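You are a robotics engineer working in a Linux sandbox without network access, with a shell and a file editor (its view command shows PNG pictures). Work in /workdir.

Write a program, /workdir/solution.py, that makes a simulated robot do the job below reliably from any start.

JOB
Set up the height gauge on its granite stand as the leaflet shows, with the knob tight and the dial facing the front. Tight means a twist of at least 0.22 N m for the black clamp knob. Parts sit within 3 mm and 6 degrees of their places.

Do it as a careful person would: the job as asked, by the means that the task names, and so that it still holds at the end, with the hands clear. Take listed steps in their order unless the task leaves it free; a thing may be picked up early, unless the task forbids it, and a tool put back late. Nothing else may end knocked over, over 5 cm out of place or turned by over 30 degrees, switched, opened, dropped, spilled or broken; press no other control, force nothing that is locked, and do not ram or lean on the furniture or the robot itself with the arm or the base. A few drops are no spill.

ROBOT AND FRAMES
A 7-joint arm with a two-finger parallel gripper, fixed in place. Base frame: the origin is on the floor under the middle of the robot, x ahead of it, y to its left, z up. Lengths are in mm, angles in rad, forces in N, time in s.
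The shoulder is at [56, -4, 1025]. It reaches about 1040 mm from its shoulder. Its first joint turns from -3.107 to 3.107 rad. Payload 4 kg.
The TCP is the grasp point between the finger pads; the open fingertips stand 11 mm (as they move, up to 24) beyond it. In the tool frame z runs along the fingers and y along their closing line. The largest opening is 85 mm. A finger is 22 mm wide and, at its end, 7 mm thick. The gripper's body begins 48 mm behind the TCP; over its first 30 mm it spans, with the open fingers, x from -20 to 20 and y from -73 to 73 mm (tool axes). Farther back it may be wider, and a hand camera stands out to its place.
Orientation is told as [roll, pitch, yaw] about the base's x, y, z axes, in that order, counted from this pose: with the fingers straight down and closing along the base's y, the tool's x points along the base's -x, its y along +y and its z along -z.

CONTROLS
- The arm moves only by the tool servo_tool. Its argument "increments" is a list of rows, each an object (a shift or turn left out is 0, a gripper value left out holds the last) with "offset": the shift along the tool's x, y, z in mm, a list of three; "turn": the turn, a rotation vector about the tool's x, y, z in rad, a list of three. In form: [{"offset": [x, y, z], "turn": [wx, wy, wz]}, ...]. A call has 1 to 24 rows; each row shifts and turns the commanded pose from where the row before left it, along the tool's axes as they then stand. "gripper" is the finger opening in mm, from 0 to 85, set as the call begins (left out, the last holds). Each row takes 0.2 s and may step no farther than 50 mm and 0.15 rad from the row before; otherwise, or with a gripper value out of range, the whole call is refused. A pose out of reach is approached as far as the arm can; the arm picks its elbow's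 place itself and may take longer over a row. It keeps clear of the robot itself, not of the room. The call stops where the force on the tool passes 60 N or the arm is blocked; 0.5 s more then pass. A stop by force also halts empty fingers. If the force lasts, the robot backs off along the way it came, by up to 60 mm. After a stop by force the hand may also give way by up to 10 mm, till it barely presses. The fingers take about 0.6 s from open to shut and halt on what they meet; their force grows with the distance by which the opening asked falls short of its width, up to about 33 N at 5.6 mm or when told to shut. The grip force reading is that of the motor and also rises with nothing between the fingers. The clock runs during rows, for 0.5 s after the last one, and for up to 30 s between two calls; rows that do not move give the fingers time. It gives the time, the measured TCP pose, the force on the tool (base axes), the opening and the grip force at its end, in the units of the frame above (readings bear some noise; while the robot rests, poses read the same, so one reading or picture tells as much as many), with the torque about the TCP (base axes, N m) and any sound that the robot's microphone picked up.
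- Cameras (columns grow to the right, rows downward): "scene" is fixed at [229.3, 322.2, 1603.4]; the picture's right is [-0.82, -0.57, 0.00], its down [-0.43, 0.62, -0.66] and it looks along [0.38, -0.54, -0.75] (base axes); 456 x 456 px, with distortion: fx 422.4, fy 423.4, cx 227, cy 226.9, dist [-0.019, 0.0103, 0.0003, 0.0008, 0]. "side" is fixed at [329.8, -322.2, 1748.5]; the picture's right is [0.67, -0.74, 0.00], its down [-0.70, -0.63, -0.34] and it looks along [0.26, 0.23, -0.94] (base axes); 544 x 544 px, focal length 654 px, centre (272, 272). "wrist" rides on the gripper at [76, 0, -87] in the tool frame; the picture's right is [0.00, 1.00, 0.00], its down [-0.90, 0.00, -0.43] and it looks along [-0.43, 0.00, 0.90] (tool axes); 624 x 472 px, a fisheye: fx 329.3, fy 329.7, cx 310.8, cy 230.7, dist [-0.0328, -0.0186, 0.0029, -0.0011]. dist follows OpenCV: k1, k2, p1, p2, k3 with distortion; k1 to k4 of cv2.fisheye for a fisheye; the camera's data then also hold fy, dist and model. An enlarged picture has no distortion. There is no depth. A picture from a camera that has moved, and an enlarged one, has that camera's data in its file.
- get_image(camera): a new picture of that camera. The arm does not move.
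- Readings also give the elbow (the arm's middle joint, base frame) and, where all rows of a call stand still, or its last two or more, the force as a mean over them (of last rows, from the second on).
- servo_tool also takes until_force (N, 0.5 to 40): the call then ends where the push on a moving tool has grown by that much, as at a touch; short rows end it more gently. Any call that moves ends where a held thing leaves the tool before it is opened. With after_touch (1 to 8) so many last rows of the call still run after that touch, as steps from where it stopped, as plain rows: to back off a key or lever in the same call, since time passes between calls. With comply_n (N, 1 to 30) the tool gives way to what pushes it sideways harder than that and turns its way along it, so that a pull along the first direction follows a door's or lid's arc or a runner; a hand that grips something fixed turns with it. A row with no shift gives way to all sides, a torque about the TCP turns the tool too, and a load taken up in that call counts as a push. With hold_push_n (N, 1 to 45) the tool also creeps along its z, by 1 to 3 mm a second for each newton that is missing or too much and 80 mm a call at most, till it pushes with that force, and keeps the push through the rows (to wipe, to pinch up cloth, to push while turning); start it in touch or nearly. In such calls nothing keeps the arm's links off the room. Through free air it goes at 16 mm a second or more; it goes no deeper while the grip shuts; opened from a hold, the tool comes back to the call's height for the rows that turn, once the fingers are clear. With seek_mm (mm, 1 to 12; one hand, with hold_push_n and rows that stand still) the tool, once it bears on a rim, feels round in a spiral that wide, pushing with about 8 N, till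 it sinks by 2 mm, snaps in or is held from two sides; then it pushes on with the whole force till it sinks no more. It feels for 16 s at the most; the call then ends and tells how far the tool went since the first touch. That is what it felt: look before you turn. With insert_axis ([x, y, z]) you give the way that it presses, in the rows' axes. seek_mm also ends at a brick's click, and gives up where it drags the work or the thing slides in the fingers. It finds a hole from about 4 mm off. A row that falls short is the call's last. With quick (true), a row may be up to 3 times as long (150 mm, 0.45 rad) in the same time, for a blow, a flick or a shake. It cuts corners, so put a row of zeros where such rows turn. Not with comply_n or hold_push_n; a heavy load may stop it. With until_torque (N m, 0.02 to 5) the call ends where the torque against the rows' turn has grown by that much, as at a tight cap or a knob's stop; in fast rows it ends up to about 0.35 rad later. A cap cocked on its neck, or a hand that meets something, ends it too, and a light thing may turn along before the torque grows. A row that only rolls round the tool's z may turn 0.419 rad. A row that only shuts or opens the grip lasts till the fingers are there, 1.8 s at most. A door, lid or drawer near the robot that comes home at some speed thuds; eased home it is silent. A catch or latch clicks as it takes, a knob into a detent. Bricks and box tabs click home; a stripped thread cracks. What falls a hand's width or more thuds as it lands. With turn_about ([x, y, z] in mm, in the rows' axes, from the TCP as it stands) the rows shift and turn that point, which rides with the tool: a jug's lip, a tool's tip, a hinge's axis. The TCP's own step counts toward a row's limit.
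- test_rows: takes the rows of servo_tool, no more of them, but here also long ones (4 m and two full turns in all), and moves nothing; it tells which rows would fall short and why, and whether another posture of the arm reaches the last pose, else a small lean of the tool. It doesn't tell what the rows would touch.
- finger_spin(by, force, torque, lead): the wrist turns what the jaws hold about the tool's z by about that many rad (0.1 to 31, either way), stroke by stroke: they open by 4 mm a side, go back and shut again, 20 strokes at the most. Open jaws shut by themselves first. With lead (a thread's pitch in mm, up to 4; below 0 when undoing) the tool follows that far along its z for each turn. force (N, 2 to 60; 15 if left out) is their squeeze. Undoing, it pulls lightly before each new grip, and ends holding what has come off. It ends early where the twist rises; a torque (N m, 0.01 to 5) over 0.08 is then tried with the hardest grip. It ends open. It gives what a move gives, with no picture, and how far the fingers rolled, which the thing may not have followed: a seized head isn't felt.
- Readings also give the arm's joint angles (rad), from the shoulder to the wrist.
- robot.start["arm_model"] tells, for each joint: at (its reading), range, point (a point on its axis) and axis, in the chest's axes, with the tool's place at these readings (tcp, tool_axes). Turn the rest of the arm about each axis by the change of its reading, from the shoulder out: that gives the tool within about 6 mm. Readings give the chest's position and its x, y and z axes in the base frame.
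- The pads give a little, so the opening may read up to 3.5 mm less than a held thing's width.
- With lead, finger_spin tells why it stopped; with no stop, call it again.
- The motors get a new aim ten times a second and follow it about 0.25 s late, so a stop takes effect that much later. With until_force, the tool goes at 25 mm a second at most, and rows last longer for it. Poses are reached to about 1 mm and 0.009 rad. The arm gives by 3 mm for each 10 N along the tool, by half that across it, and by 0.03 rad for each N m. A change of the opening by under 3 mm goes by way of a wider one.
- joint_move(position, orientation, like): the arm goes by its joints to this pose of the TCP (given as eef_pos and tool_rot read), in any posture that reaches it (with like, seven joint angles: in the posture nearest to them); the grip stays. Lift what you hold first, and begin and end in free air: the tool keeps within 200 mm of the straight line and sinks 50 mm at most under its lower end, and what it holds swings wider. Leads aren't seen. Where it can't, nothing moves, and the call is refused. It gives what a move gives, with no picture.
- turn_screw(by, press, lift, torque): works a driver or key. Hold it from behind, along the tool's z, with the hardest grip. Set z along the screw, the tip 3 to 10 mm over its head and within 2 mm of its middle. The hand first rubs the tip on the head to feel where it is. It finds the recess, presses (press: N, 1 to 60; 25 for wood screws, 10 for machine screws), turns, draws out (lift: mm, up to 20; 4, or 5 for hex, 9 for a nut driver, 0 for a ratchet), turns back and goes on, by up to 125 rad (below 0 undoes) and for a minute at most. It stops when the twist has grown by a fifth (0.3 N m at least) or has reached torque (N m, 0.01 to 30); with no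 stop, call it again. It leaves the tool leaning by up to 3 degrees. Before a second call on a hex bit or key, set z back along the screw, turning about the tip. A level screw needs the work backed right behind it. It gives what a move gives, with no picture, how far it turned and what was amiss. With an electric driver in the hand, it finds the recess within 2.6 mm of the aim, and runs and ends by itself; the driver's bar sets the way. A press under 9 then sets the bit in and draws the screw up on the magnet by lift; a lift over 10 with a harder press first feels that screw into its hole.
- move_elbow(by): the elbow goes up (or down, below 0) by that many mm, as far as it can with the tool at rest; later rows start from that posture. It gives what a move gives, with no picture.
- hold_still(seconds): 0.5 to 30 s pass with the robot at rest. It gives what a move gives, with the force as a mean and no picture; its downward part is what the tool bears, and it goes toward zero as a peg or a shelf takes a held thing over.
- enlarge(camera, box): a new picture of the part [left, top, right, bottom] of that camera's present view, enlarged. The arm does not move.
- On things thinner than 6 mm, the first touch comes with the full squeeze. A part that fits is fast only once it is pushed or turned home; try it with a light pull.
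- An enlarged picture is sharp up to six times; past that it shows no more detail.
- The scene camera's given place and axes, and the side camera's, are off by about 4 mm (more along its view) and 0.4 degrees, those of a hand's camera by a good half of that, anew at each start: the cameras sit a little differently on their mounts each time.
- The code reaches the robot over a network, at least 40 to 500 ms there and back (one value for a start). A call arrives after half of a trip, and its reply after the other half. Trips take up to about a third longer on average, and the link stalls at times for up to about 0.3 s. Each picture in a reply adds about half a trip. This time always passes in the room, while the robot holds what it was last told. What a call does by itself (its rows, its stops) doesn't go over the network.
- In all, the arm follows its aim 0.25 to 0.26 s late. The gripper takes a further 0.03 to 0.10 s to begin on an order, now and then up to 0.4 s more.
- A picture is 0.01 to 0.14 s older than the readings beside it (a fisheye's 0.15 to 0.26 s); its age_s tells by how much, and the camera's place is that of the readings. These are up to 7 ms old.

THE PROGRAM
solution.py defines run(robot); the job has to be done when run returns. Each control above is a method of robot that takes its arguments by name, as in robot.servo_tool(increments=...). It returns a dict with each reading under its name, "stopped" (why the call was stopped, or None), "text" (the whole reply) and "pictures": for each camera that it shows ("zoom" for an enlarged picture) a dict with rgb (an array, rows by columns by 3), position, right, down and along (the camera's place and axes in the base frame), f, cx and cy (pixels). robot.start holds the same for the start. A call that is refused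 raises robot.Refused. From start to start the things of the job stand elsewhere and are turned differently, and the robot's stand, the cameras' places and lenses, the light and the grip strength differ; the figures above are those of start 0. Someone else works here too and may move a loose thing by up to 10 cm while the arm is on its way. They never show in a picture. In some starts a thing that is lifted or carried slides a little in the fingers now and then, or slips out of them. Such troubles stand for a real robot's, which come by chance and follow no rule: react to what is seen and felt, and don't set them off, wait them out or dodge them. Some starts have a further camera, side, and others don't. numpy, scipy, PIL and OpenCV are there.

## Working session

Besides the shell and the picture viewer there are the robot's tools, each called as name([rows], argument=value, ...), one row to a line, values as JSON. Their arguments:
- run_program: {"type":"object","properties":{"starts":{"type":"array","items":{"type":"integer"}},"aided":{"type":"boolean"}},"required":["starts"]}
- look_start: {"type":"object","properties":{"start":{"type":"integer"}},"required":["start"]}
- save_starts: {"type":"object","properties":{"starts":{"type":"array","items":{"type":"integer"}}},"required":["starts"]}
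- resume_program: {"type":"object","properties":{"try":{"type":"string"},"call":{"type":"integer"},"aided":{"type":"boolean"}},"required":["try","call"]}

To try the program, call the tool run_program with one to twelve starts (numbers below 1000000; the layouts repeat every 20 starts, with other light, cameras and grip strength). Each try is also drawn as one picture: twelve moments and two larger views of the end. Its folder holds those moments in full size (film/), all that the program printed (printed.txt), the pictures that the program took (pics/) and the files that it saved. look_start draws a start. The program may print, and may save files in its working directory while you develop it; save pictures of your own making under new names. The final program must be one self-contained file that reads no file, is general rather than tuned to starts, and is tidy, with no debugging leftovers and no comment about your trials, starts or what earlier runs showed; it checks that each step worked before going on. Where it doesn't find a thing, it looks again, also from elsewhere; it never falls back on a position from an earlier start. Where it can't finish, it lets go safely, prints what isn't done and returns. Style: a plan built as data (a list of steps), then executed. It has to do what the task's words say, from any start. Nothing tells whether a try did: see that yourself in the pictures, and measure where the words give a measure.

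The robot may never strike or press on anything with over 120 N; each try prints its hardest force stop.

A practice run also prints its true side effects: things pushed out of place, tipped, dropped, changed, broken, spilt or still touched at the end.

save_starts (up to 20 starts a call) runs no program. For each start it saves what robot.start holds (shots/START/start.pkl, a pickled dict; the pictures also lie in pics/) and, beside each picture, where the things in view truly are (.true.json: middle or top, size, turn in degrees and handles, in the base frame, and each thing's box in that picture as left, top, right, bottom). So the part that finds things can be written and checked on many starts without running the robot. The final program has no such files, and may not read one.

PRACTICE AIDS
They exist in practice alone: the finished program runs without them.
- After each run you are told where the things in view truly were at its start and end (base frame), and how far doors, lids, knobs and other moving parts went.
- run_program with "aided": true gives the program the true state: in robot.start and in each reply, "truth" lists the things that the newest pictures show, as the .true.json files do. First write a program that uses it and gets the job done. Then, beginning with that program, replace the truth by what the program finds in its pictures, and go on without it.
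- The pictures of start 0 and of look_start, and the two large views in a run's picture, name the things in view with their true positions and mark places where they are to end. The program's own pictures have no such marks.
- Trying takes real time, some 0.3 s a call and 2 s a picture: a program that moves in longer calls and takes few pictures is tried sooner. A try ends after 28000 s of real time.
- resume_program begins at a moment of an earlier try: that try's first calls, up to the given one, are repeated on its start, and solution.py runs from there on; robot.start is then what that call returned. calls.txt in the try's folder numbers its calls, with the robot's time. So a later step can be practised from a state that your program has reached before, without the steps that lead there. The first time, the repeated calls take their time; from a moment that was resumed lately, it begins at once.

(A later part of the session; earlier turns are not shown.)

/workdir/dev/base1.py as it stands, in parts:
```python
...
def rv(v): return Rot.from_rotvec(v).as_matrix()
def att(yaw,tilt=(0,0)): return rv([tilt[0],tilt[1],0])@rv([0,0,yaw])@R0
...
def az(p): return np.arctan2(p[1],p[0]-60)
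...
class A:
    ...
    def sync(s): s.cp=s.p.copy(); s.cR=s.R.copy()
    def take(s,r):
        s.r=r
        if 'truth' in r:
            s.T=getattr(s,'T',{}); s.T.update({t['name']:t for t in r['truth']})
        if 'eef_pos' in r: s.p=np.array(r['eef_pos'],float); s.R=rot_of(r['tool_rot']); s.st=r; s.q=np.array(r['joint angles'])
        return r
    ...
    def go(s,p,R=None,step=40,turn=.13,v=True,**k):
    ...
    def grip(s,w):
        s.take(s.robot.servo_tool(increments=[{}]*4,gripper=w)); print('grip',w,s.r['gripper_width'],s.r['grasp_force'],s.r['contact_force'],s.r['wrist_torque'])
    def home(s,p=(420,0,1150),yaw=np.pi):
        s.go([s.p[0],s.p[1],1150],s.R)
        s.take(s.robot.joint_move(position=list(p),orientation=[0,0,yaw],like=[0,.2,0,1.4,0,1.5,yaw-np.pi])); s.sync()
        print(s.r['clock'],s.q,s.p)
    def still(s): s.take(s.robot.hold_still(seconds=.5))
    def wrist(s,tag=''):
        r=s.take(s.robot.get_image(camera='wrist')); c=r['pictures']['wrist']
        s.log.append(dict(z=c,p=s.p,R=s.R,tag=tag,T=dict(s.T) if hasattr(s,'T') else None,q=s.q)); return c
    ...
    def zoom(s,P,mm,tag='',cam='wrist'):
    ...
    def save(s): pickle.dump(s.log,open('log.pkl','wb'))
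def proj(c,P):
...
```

View /workdir/pics/a.png

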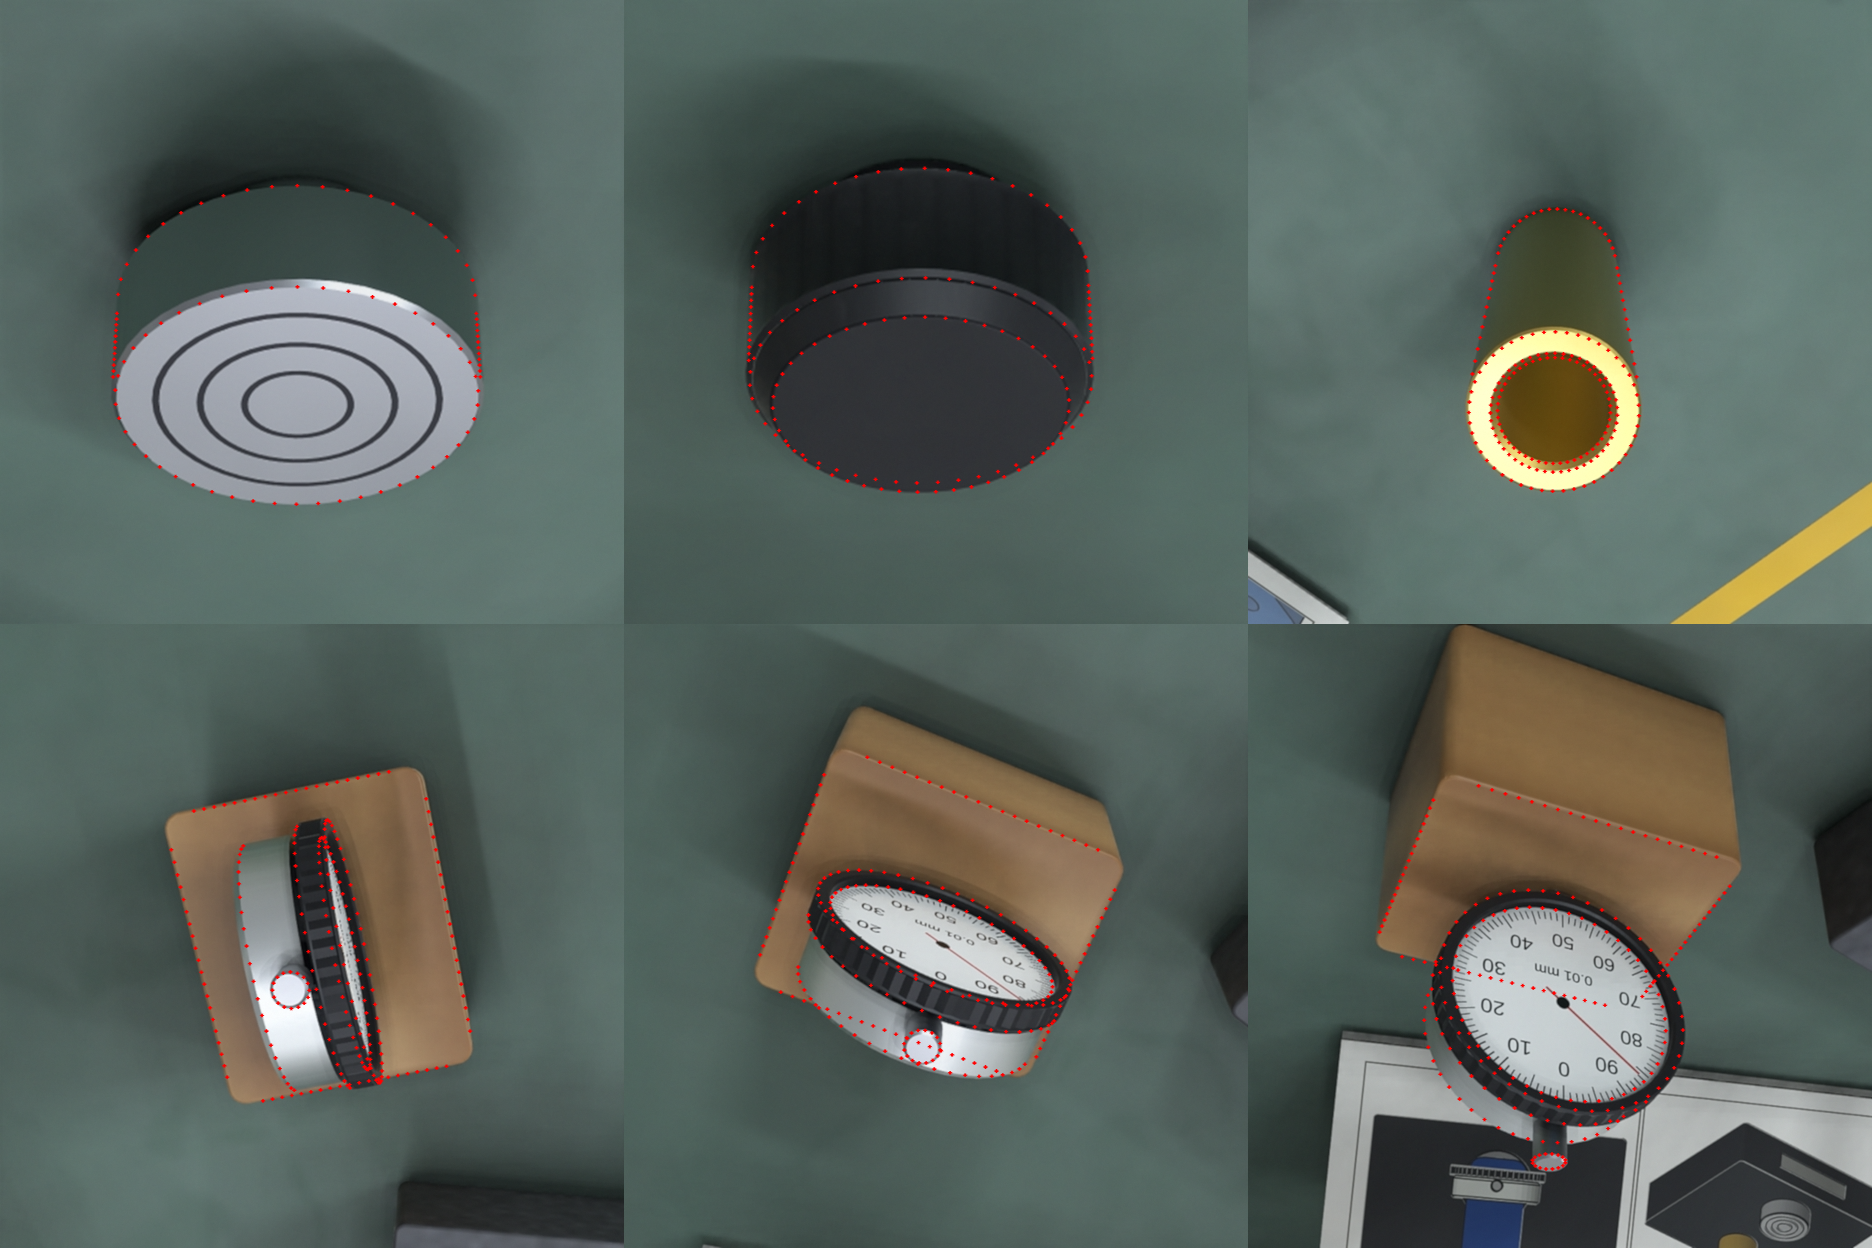

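```bash
cd /workdir; cat dev/base1.py - > solution.py <<'EOF'
def run(robot):
    a=A(robot)
    a.home()
    c=robot.start['pictures']['scene']
    print(c['position'],c['along'])
    P=np.array([520,-200,1000.])
    # hold the tool square to the line of sight
    d=P+[0,0,100]-c['position']; d/=np.linalg.norm(d)
    h=np.array([d[0],d[1],0]); h/=np.linalg.norm(h)
    el=np.arcsin(-d[2]); print('elev',el,h)
    tilt=np.cross([0,0,1],h)*el
    y0=np.arctan2(h[1],h[0])
    for dy,w in ((np.pi/2,85),(0,85),(0,34),(np.pi,19)):
        a.go(P,att(y0+dy,tilt[:2]),gripper=w); a.still()
        a.zoom(a.p-a.R[:,2]*110,170,'hand','scene'); a.log[-1]['w']=a.st['gripper_width']
    a.go([450,0,1000],att(np.pi,(0,-.44)))
    for w in (85,60,42,34,19,0):
        a.grip(w); a.wrist('fingers'); a.log[-1]['w']=a.st['gripper_width']
    a.save()
EOF
```

```text
(no output)
```

run_program(starts=[5], aided=true)

```text
start 5: the program ran to its end; ended at 44 s after 28 calls; force stops 0; side effects: none; picture: runs/006_start5/film.png
truly, at the start (base frame, mm): granite gauge stand middle [627.0, -95.0, 831.0], turned -97.0 degrees; round anvil middle [688.0, 69.0, 752.0], turned 28.0 degrees; brass height sleeve middle [477.0, -100.0, 794.0], turned -119.0 degrees; blue gauge arm middle [462.0, -240.0, 752.0], turned -147.0 degrees; dial gauge middle [671.0, -295.0, 801.0], turned -67.0 degrees; black clamp knob middle [583.0, -237.0, 751.0], turned 22.0 degrees; gauge holder middle [671.0, -295.0, 764.0], turned -67.0 degrees; anvil holder middle [520.0, 90.0, 747.0], turned -90.0 degrees
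truly, at the end (base frame, mm): granite gauge stand middle [627.0, -95.0, 831.0], turned -97.0 degrees; round anvil middle [688.0, 69.0, 752.0], turned 28.0 degrees; brass height sleeve middle [477.0, -100.0, 794.0], turned -119.0 degrees; blue gauge arm middle [462.0, -240.0, 752.0], turned -147.0 degrees; dial gauge middle [671.0, -295.0, 801.0], turned -67.0 degrees; black clamp knob middle [583.0, -237.0, 751.0], turned 22.0 degrees; anvil holder middle [520.0, 90.0, 747.0], turned -90.0 degrees; blue hose plug middle [475.0, 345.0, 748.0], turned -176.0 degrees; gauge holder middle [671.0, -295.0, 764.0], turned -67.0 degrees; green hose plug middle [525.0, 345.0, 748.0], turned -176.0 degrees; red hose plug middle [575.0, 345.0, 748.0], turned -176.0 degrees
go [ 510.5 -147.9 1150. ] err [ 1.   0.7 -1.1] [-0.002 -0.001 -0.   ] None 1.4 F [0.7, -0.6, -0.3] w 85.1 q7 -2.58
9.8 [ 0.014  0.106  0.024  1.41  -0.007  1.621  0.009] [ 419.4    0.1 1150.2]
[ 487.5 -756.2 1437.8] [ 0.053  0.757 -0.651]
elev 0.5450399447038715 [0.058 0.998 0.   ]
go [ 520. -200. 1000.] err [ 1.  -1.5 -0.7] [ 0.001 -0.002  0.003] None 12.0 F [-0.4, 0.1, 0.0] w 85.1 q7 -0.155
go [ 520. -200. 1000.] err [ 0.7 -0.2 -0.4] [-0.004  0.    -0.002] None 16.6 F [-0.6, 0.2, -0.4] w 85.1 q7 -1.599
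go [ 520. -200. 1000.] err [ 0.7  0.  -0.3] [-0.005  0.002 -0.   ] None 19.2 F [0.2, -0.3, -0.2] w 34.3 q7 -1.597
go [ 520. -200. 1000.] err [ 0.4 -0.4 -0.3] [-0.001  0.     0.002] None 27.0 F [-0.2, -0.1, 0.4] w 18.4 q7 1.297
go [ 450    0 1000] err [ 0.9 -1.6  0.4] [-0.006 -0.     0.001] None 32.6 F [0.4, 0.6, -0.4] w 18.4 q7 0.009
grip 85 85.0 0.0 [0.6, 0.2, -0.6] [0.01, 0.01, 0.02]
grip 60 59.9 0.1 [0.0, -0.2, -0.3] [0.01, 0.04, 0.0]
grip 42 42.0 0.0 [-0.7, -0.5, -0.2] [0.01, 0.01, 0.02]
grip 34 34.0 0.0 [0.2, 0.0, -0.1] [-0.02, 0.03, 0.04]
grip 19 19.3 0.1 [0.1, 0.0, 0.0] [-0.01, 0.02, 0.05]
grip 0 0.0 22.4 [0.5, 0.8, -1.2] [0.01, 0.0, -0.04]
```

```bash
cd /workdir; d=$(ls -d runs/* | tail -1); cat > dev/m3.py <<EOF
from meas import *
log=pickle.load(open('/workdir/$d/log.pkl','rb'))
ims=[]
for l in log:
    if l['tag']!='hand': continue
    c=l['z']; s=1.6; im=cv2.resize(c['rgb'],None,fx=s,fy=s,interpolation=cv2.INTER_CUBIC)
    im=(255*(im/255.)**.6).astype('u1')
    d=l['R'].T@(l['p']-c['position']); ax=0 if abs(d[0])<abs(d[1]) else 1
    for z in range(-260,41,20):
        for x in range(-120,121,20):
            q=np.zeros(3); q[ax]=x; q[2]=z
            u=proj(c,l['p']+l['R']@q)[0]*s
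            cv2.circle(im,(int(u[0]),int(u[1])),2,(255,0,0) if x%100 and z%100 else (0,255,255),-1)
            if x==120: cv2.putText(im,str(z),(int(u[0]),int(u[1])),0,.4,(255,255,0))
            if z==40: cv2.putText(im,'xy'[ax]+str(x),(int(u[0])-15,int(u[1])+12),0,.3,(255,255,0))
    ims.append(im); print(l['w'])
Image.fromarray(np.vstack([np.hstack(ims[:2]),np.hstack(ims[2:])])).save('/workdir/pics/a.png')
EOF
cd dev; python m3.py
```

```text
85.1
85.1
34.3
18.4
```

View /workdir/pics/a.png

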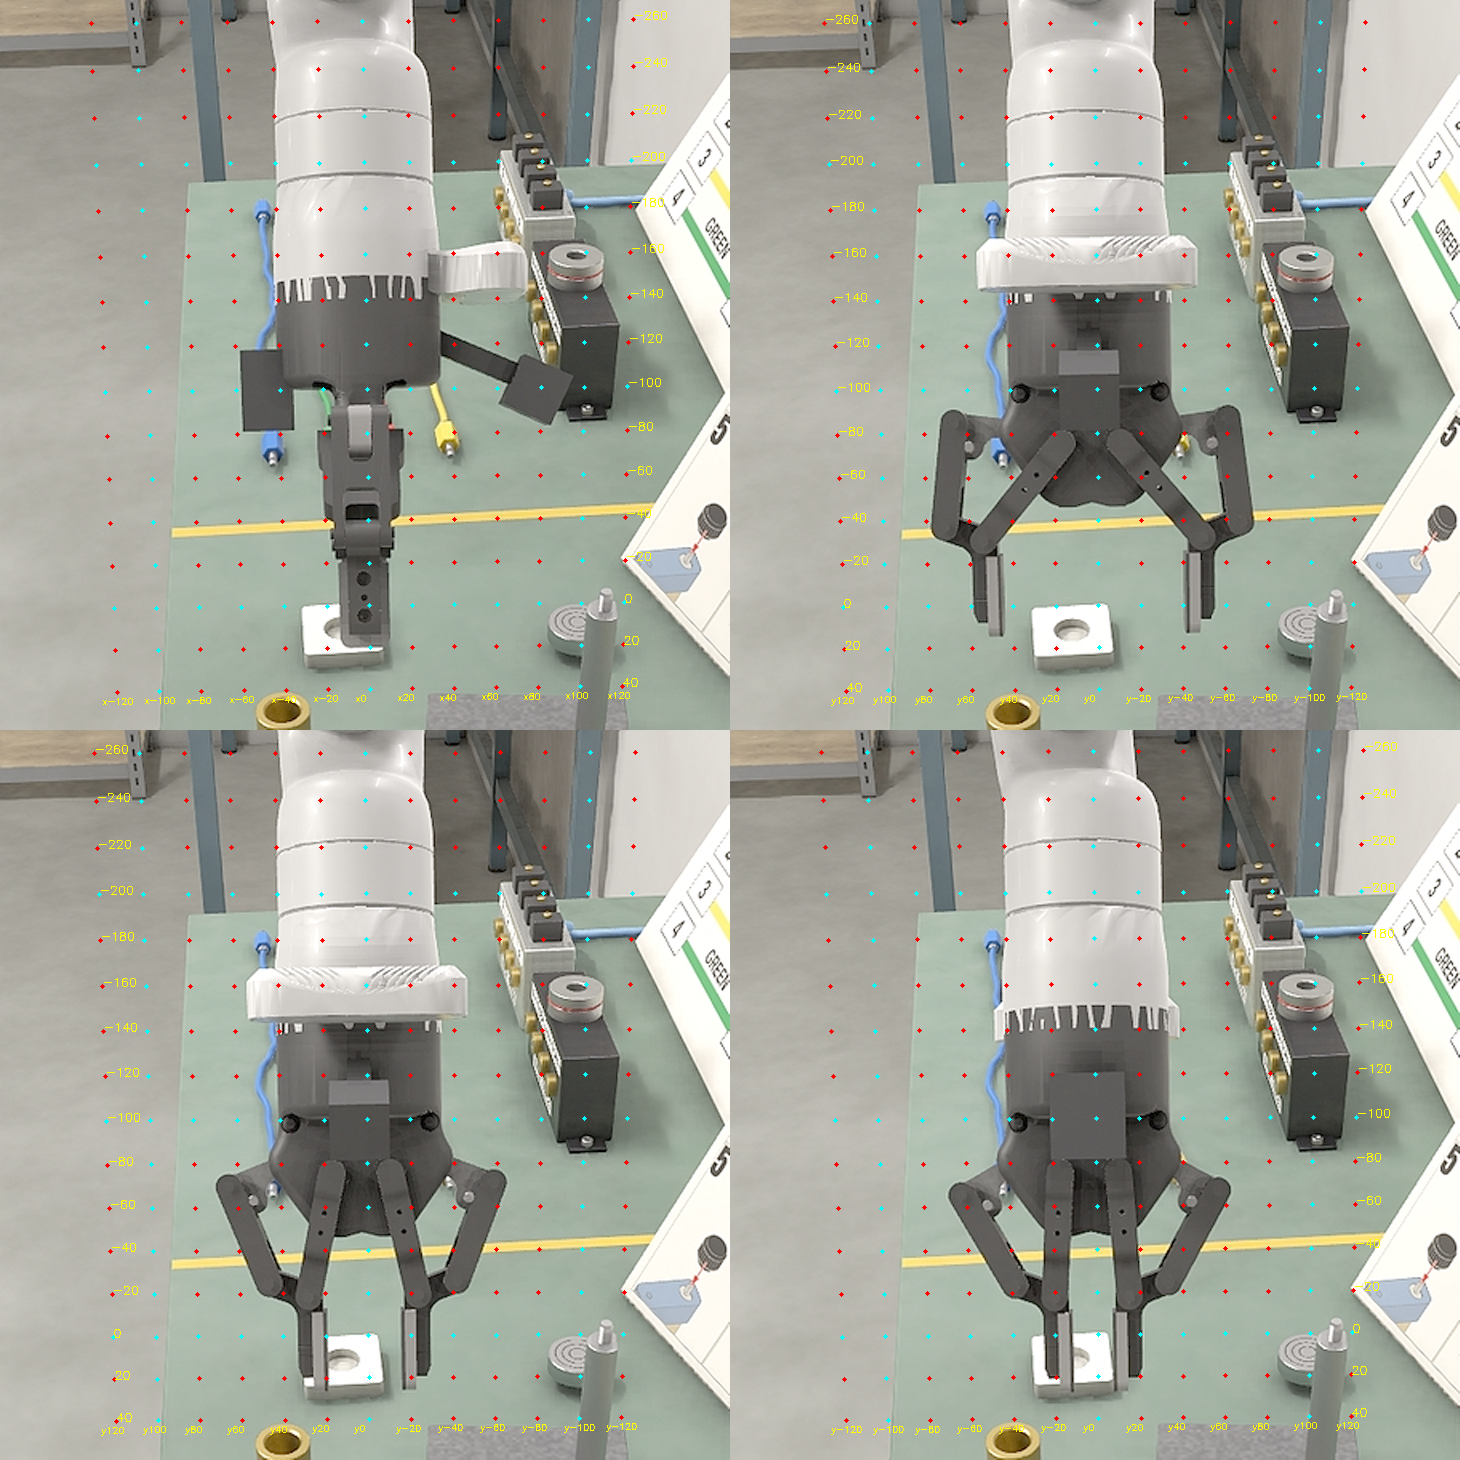

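```bash
cd /workdir; cat dev/base1.py - > solution.py <<'EOF'
def run(robot):
    a=A(robot)
    a.go([a.p[0],a.p[1],1120],a.R)
    a.take(robot.joint_move(position=[440,0,1120],orientation=[0,0,np.pi],like=[0,.2,0,1.4,0,1.5,0])); a.sync(); print(a.q)
    for y in (0,-220,220):
        a.go([440,y,1090],att(np.pi,(0,-.44))); a.still(); a.wrist('survey')
    T=dict(a.T)
    for n,mm,d in (('granite gauge stand',140,330),('round anvil',85,280),('blue gauge arm',85,280),('black clamp knob',85,280),('dial gauge',85,260),('brass height sleeve',85,280)):
        if n not in T: print('MISSING',n); continue
        P=np.array(T[n]['centre'],float); z=az(P); r=np.hypot(P[0]-60,P[1])
        lean=np.clip((r-330)/300,0,.5)
        R=att(np.pi+z,(np.sin(z)*lean,-np.cos(z)*lean))
        al=R@(rv([0,-.1,0])@[-.4284,0,.9036])
        p=P-al*d-R@[76,0,-87]
        if p[2]<1000: a.go([(a.p[0]+p[0])/2-30,(a.p[1]+p[1])/2,1020],R)
        a.go([p[0],p[1],max(p[2],1000)],R); a.go(p,R); a.still()
        a.zoom(P,mm,n)
        if n=='dial gauge': a.zoom(P,62,'dial2')
        a.go([p[0],p[1],max(p[2],1000)],R)
    a.save()
EOF
```

```text
(no output)
```

run_program(starts=[20,21,22,23,24,25,26,27,28,29,32], aided=true)

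```text
start 20: the program ran to its end; ended at 62 s after 47 calls; force stops 0; side effects: none; picture: runs/007_start20/film.png
truly, at the start (base frame, mm): granite gauge stand middle [653.0, -102.0, 831.0], turned 103.0 degrees; round anvil middle [480.0, -69.0, 752.0], turned 65.0 degrees; brass height sleeve middle [470.0, -178.0, 794.0], turned -98.0 degrees; blue gauge arm middle [601.0, -366.0, 752.0], turned -96.0 degrees; dial gauge middle [717.0, -245.0, 801.0], turned 177.0 degrees; black clamp knob middle [533.0, -234.0, 751.0], turned -99.0 degrees; anvil holder middle [520.0, 90.0, 747.0], turned -90.0 degrees; blue hose plug middle [475.0, 345.0, 748.0], turned -176.0 degrees; green hose plug middle [525.0, 345.0, 748.0], turned -176.0 degrees; red hose plug middle [575.0, 345.0, 748.0], turned -176.0 degrees; yellow hose plug middle [625.0, 345.0, 748.0], turned -176.0 degrees
truly, at the end (base frame, mm): granite gauge stand middle [653.0, -102.0, 831.0], turned 103.0 degrees; round anvil middle [480.0, -69.0, 752.0], turned 65.0 degrees; brass height sleeve middle [470.0, -178.0, 794.0], turned -98.0 degrees; blue gauge arm middle [601.0, -366.0, 752.0], turned -96.0 degrees; dial gauge middle [717.0, -245.0, 801.0], turned 177.0 degrees; black clamp knob middle [533.0, -234.0, 751.0], turned -99.0 degrees; gauge holder middle [680.0, -250.0, 764.0], turned -90.0 degrees; anvil holder middle [520.0, 90.0, 747.0], turned -90.0 degrees; worn felt middle [590.0, -530.0, 752.0], turned -90.0 degrees; leaflet middle [862.0, -30.0, 873.0], turned -92.0 degrees
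[ 1.3 -0.7 -1.9] [0.003 0.003 0.004] None 26.2 F [0.8, 0.4, 0.5] w 85.1 q7 -0.075
go [ 642.3 -100.2 1047.9] err [ 1.4 -0.5 -2. ] [0.003 0.003 0.006] None 28.4 F [0.7, 1.0, 0.6] w 85.1 q7 -0.075
go [ 540.4  -86.3 1020. ] err [-1.   2.1 -0.8] [-0.002 -0.002  0.009] None 29.7 F [-0.1, 0.2, 0.1] w 85.1 q7 -0.04
go [ 497.   -71.8 1000. ] err [ 2.   2.1 -0.1] [-0.003 -0.002  0.008] None 30.7 F [-0.8, -0.2, 0.5] w 85.1 q7 -0.054
go [497.  -71.8 918.6] err [ 2.5  1.8 -3.3] [-0.001  0.001  0.009] None 32.1 F [-0.4, -0.2, -0.1] w 85.1 q7 -0.113
go [ 497.   -71.8 1000. ] err [-0.4  0.4  2.3] [-0.002  0.    -0.   ] None 34.7 F [0.1, 0.7, 0.6] w 85.1 q7 -0.054
go [ 513.4 -215.  1020. ] err [-2.  -0.2  2.2] [ 0.001  0.001 -0.008] None 36.6 F [0.4, -0.4, 0.4] w 85.1 q7 -0.346
go [ 590.2 -358.7 1000. ] err [-2.7 -1.1  3.8] [-0.002  0.    -0.007] None 39.0 F [0.7, 0.0, -0.4] w 85.1 q7 -0.051
go [ 590.2 -358.7  919. ] err [ 0.9  0.9 -2.1] [0.    0.003 0.002] None 41.0 F [0.4, 0.4, 0.5] w 85.1 q7 -0.059
go [ 590.2 -358.7 1000. ] err [ 1.7 -0.  -4.3] [0.002 0.004 0.003] None 43.6 F [-0.3, -0.4, -0.5] w 85.1 q7 -0.04
go [ 526.6 -293.5 1020. ] err [ 1.6 -0.8  1.7] [-0.005 -0.002 -0.007] None 44.9 F [-0.1, 0.0, -0.2] w 85.1 q7 0.119
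go [ 521.3 -228.2 1000. ] err [-0.3 -3.   5. ] [-0.004 -0.001 -0.009] None 46.0 F [-1.0, 0.1, 0.6] w 85.1 q7 -0.072
go [ 521.3 -228.2  918. ] err [ 1.8  2.9 -3. ] [ 0.006 -0.002  0.011] None 47.2 F [0.5, -0.8, 0.0] w 85.1 q7 -0.087
go [ 521.3 -228.2 1000. ] err [-0.3 -0.1 -1.2] [-0.001  0.002 -0.006] None 49.9 F [0.4, -0.2, 0.0] w 85.1 q7 -0.072
go [ 582.5 -234.2 1020. ] err [ 1.4 -1.2 -1.1] [-0.001  0.005 -0.   ] None 51.1 F [0.7, 0.7, -0.2] w 85.1 q7 0.038
go [ 704.  -240.1 1000. ] err [ 0.2 -0.3  0.5] [-0.001  0.005 -0.002] None 52.5 F [-0.1, -0.9, 0.3] w 85.1 q7 -0.087
go [ 704.  -240.1  948. ] err [-1.  -0.2  1.2] [-0.001  0.002 -0.002] None 53.6 F [0.2, 0.4, 1.7] w 85.1 q7 -0.101
go [ 704.  -240.1 1000. ] err [-2.8 -0.8  0.1] [-0.001  0.003 -0.004] None 56.2 F [0.1, -0.1, -1.0] w 85.1 q7 -0.082
go [ 558.1 -210.5 1020. ] err [-5.3 -0.9  0.6] [-0.005 -0.001 -0.006] None 57.8 F [-0.3, -0.2, 0.0] w 85.1 q7 -0.077
go [ 474.9 -180.1 1000. ] err [ 2.2  0.2 -1.7] [ 0.005 -0.001  0.003] None 59.1 F [0.1, -0.4, 0.1] w 85.1 q7 -0.024
go [ 474.9 -180.1  961.4] err [ 2.7 -0.2 -2.1] [0.006 0.002 0.003] None 59.9 F [-1.2, 0.3, -0.3] w 85.1 q7 -0.04
go [ 474.9 -180.1 1000. ] err [ 3.7 -2.9 -0.9] [0.006 0.002 0.003] None 62.2 F [0.3, 0.7, 0.3] w 85.1 q7 -0.016

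start 21: the program ran to its end; ended at 64 s after 47 calls; force stops 0; side effects: none; picture: runs/007_start21/film.png
truly, at the start (base frame, mm): granite gauge stand middle [550.0, -4.0, 831.0], turned -96.0 degrees; round anvil middle [513.0, 234.0, 752.0], turned 22.0 degrees; brass height sleeve middle [617.0, 163.0, 794.0], turned -152.0 degrees; blue gauge arm middle [388.0, -7.0, 752.0], turned -107.0 degrees; dial gauge middle [582.0, -182.0, 801.0], turned -106.0 degrees; black clamp knob middle [426.0, -210.0, 751.0], turned -104.0 degrees; gauge holder middle [582.0, -182.0, 764.0], turned -106.0 degrees; worn felt middle [490.0, -430.0, 752.0], turned -90.0 degrees; leaflet middle [779.0, -58.0, 873.0], turned -88.0 degrees; brass hand nut middle [540.0, -580.0, 869.0], turned -90.0 degrees; steel flange middle [540.0, -580.0, 854.0], turned -90.0 degrees; new felt middle [540.0, -580.0, 836.0], turned -90.0 degrees
truly, at the end (base frame, mm): granite gauge stand middle [550.0, -4.0, 831.0], turned -96.0 degrees; round anvil middle [513.0, 234.0, 752.0], turned 22.0 degrees; brass height sleeve middle [617.0, 163.0, 794.0], turned -152.0 degrees; blue gauge arm middle [388.0, -7.0, 752.0], turned -107.0 degrees; dial gauge middle [582.0, -182.0, 801.0], turned -106.0 degrees; black clamp knob middle [426.0, -210.0, 751.0], turned -104.0 degrees; anvil holder middle [420.0, 190.0, 747.0], turned -90.0 degrees; leaflet middle [779.0, -58.0, 873.0], turned -88.0 degrees; yellow hose plug middle [525.0, 445.0, 748.0], turned -176.0 degrees; red hose plug middle [475.0, 445.0, 748.0], turned -176.0 degrees; gauge holder middle [582.0, -182.0, 764.0], turned -106.0 degrees; green hose plug middle [425.0, 445.0, 748.0], turned -176.0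 degrees; blue hose plug middle [375.0, 445.0, 748.0], turned -176.0 degrees
39.1   -3.9 1047.9] err [ 0.9  0.4 -0.7] [ 0.002  0.001 -0.001] None 23.4 F [0.0, -0.6, 0.2] w 85.2 q7 -0.021
go [ 539.1   -3.9 1047.9] err [ 0.5 -0.8 -1. ] [ 0.002  0.001 -0.003] None 26.1 F [1.1, 0.5, 0.1] w 85.2 q7 -0.016
go [ 490.5  111.7 1020. ] err [ 2.7 -1.9 -3.3] [-0.002 -0.002 -0.002] None 27.8 F [-0.3, 0.5, 0.3] w 85.2 q7 0.496
go [ 501.4  228.  1000. ] err [ 0.6 -0.9  1.4] [ 0.003  0.    -0.001] None 29.8 F [-0.6, -0.8, 0.4] w 85.2 q7 -0.103
go [501.4 228.  919. ] err [-1.6  0.2  1.1] [ 0.002  0.002 -0.001] None 31.7 F [0.1, -0.5, 0.2] w 85.2 q7 -0.215
go [ 501.4  228.  1000. ] err [-0.2 -1.3 -0.6] [ 0.002  0.002 -0.003] None 34.8 F [0.8, -0.6, -0.4] w 85.2 q7 -0.108
go [ 448.9  109.1 1020. ] err [-0.3  1.1  2.2] [ 0.003 -0.002  0.003] None 36.9 F [0.1, -0.2, -0.5] w 85.2 q7 -0.33
go [ 456.6   -8.5 1000. ] err [ 0.9  0.2 -0.1] [ 0.001 -0.     0.004] None 38.8 F [-0.1, 0.3, 0.0] w 85.2 q7 -0.023
go [456.6  -8.5 904.8] err [-0.1  2.4  1. ] [0.002 0.002 0.004] None 40.8 F [-0.6, -1.3, -0.6] w 85.2 q7 -0.042
go [ 456.6   -8.5 1000. ] err [-1.2  0.9  0.2] [0.002 0.002 0.004] None 43.2 F [-0.2, -0.5, -0.2] w 85.2 q7 -0.021
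go [ 419.1 -113.6 1020. ] err [0.  3.3 0.5] [0.002 0.004 0.004] None 45.2 F [-0.1, -0.9, 0.3] w 85.2 q7 -0.346
go [ 442.7 -219.6 1000. ] err [ 0.2  3.8 -0.2] [-0.     0.003  0.006] None 47.1 F [0.1, 0.2, 0.1] w 85.2 q7 0.042
go [ 442.7 -219.6  917.4] err [0.6 0.4 0.6] [-0.     0.003  0.006] None 49.0 F [0.5, 0.1, 0.5] w 85.2 q7 0.101
go [ 442.7 -219.6 1000. ] err [0.9 1.1 0.7] [-0.     0.003  0.006] None 51.5 F [0.2, -0.3, -0.8] w 85.2 q7 0.051
go [ 476.2 -198.  1020. ] err [ 1.2  1.2 -1.2] [0.002 0.005 0.004] None 52.9 F [-0.4, 0.4, -0.1] w 85.2 q7 0.29
go [ 568.9 -177.4 1000. ] err [-0.1  2.3 -1.1] [0.003 0.004 0.005] None 54.2 F [-0.2, 0.1, -0.7] w 85.2 q7 0.066
go [ 568.9 -177.4  948. ] err [-0.5 -0.1  0.3] [0.001 0.002 0.002] None 55.1 F [-0.4, 0.0, 0.4] w 85.2 q7 0.099
go [ 568.9 -177.4 1000. ] err [ 0.6 -1.8 -0.1] [0.001 0.002 0.002] None 57.4 F [-1.0, 0.2, 0.4] w 85.2 q7 0.08
go [ 557.    -9.9 1020. ] err [ 1.1  2.1 -2.7] [-0.001  0.004 -0.004] None 59.5 F [0.3, 0.8, -0.5] w 85.2 q7 0.576
go [ 604.5  159.3 1000. ] err [ 0.   4.  -3.1] [-0.002  0.006  0.005] None 61.1 F [0.5, 0.0, 1.0] w 85.2 q7 -0.052
go [604.5 159.3 961. ] err [0.6 0.3 0.1] [ 0.005 -0.003 -0.003] None 62.0 F [-0.1, 1.1, 0.2] w 85.2 q7 -0.059
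go [ 604.5  159.3 1000. ] err [-0.3 -3.9  0.5] [ 0.003 -0.002 -0.004] None 63.9 F [-0.1, 1.0, -0.2] w 85.2 q7 -0.038

start 22: the program ran to its end; ended at 60 s after 47 calls; force stops 0; side effects: none; picture: runs/007_start22/film.png
truly, at the start (base frame, mm): granite gauge stand middle [530.0, 30.0, 831.0], turned -90.0 degrees; round anvil middle [387.0, 28.0, 752.0], turned -117.0 degrees; brass height sleeve middle [634.0, 8.0, 794.0], turned 59.0 degrees; blue gauge arm middle [371.0, -84.0, 752.0], turned 166.0 degrees; dial gauge middle [620.0, -167.0, 801.0], turned -98.0 degrees; black clamp knob middle [501.0, -162.0, 751.0], turned -36.0 degrees; anvil holder middle [420.0, 190.0, 747.0], turned -90.0 degrees; red hose plug middle [475.0, 445.0, 748.0], turned -176.0 degrees; green hose plug middle [425.0, 445.0, 748.0], turned -176.0 degrees; yellow hose plug middle [525.0, 445.0, 748.0], turned -176.0 degrees; blue hose plug middle [375.0, 445.0, 748.0], turned -176.0 degrees
truly, at the end (base frame, mm): granite gauge stand middle [530.0, 30.0, 831.0], turned -90.0 degrees; round anvil middle [387.0, 28.0, 752.0], turned -117.0 degrees; brass height sleeve middle [634.0, 8.0, 794.0], turned 59.0 degrees; blue gauge arm middle [371.0, -84.0, 752.0], turned 166.0 degrees; dial gauge middle [620.0, -167.0, 801.0], turned -98.0 degrees; black clamp knob middle [501.0, -162.0, 751.0], turned -36.0 degrees; leaflet middle [788.0, 7.0, 873.0], turned -85.0 degrees; gauge holder middle [620.0, -167.0, 764.0], turned -98.0 degrees; anvil holder middle [420.0, 190.0, 747.0], turned -90.0 degrees
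.1 -0.1  0.4] [-0.     0.001  0.004] None 24.9 F [-0.3, 0.0, -0.3] w 85.3 q7 -0.01
go [ 525.7   29.7 1048.1] err [ 1.1 -0.2  0.5] [-0.     0.001  0.004] None 27.3 F [-0.3, 0.2, -0.6] w 85.3 q7 -0.01
go [ 461.1   31.7 1020. ] err [ 0.5  1.  -0.1] [ 0.003 -0.005  0.004] None 28.9 F [-0.3, 0.5, -0.6] w 85.3 q7 -0.045
go [ 455.4   33.9 1000. ] err [ 1.2  0.2 -0.4] [ 0.003 -0.005  0.004] None 29.8 F [-0.7, -0.9, 0.6] w 85.3 q7 -0.054
go [455.4  33.9 904.8] err [1.8 0.8 0.3] [ 0.003 -0.004  0.004] None 31.1 F [-0.4, 0.4, 0.0] w 85.3 q7 -0.087
go [ 455.4   33.9 1000. ] err [0.3 0.7 1.2] [ 0.005 -0.007  0.003] None 33.9 F [0.3, -0.8, 0.1] w 85.3 q7 -0.052
go [ 416.5  -33.6 1020. ] err [-0.8  0.3 -0.4] [ 0.007 -0.002 -0.002] None 35.1 F [0.0, -0.3, -0.2] w 85.3 q7 -0.176
go [ 437.2 -101.9 1000. ] err [ 0.7 -0.3 -1.3] [ 0.005 -0.001  0.002] None 36.2 F [1.2, -0.1, -0.4] w 85.3 q7 0.003
go [ 437.2 -101.9  904.8] err [ 1.3  0.8 -1. ] [ 0.003 -0.001  0.004] None 37.7 F [0.7, -1.2, 0.1] w 85.3 q7 -0.007
go [ 437.2 -101.9 1000. ] err [ 0.6  0.7 -1.3] [ 0.002 -0.006  0.004] None 40.4 F [-0.1, -0.7, -0.4] w 85.3 q7 0.002
go [ 435.9 -130.3 1020. ] err [ 0.2  0.4 -0.4] [ 0.006 -0.002  0.005] None 42.1 F [0.0, -0.1, 0.2] w 85.3 q7 -0.016
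go [ 494.1 -159.5 1000. ] err [ 0.5  0.6 -1. ] [0.006 0.002 0.004] None 43.2 F [-0.6, -0.5, 1.0] w 85.3 q7 0.03
go [ 494.1 -159.5  918.3] err [ 0.1  0.8 -0.1] [ 0.004 -0.001  0.004] None 44.5 F [0.2, -0.5, -0.6] w 85.3 q7 0.052
go [ 494.1 -159.5 1000. ] err [ 0.3  0.8 -0.2] [ 0.004 -0.001  0.004] None 47.4 F [-0.1, 0.3, 0.6] w 85.3 q7 0.031
go [ 520.5 -160.9 1020. ] err [ 0.6  0.4 -0.6] [ 0.002 -0.004 -0.   ] None 48.3 F [0.5, -0.8, 0.2] w 85.3 q7 0.122
go [ 606.7 -163.  1000. ] err [ 0.2  0.3 -0.4] [ 0.003 -0.004  0.001] None 49.6 F [1.0, -0.5, -0.9] w 85.3 q7 0.005
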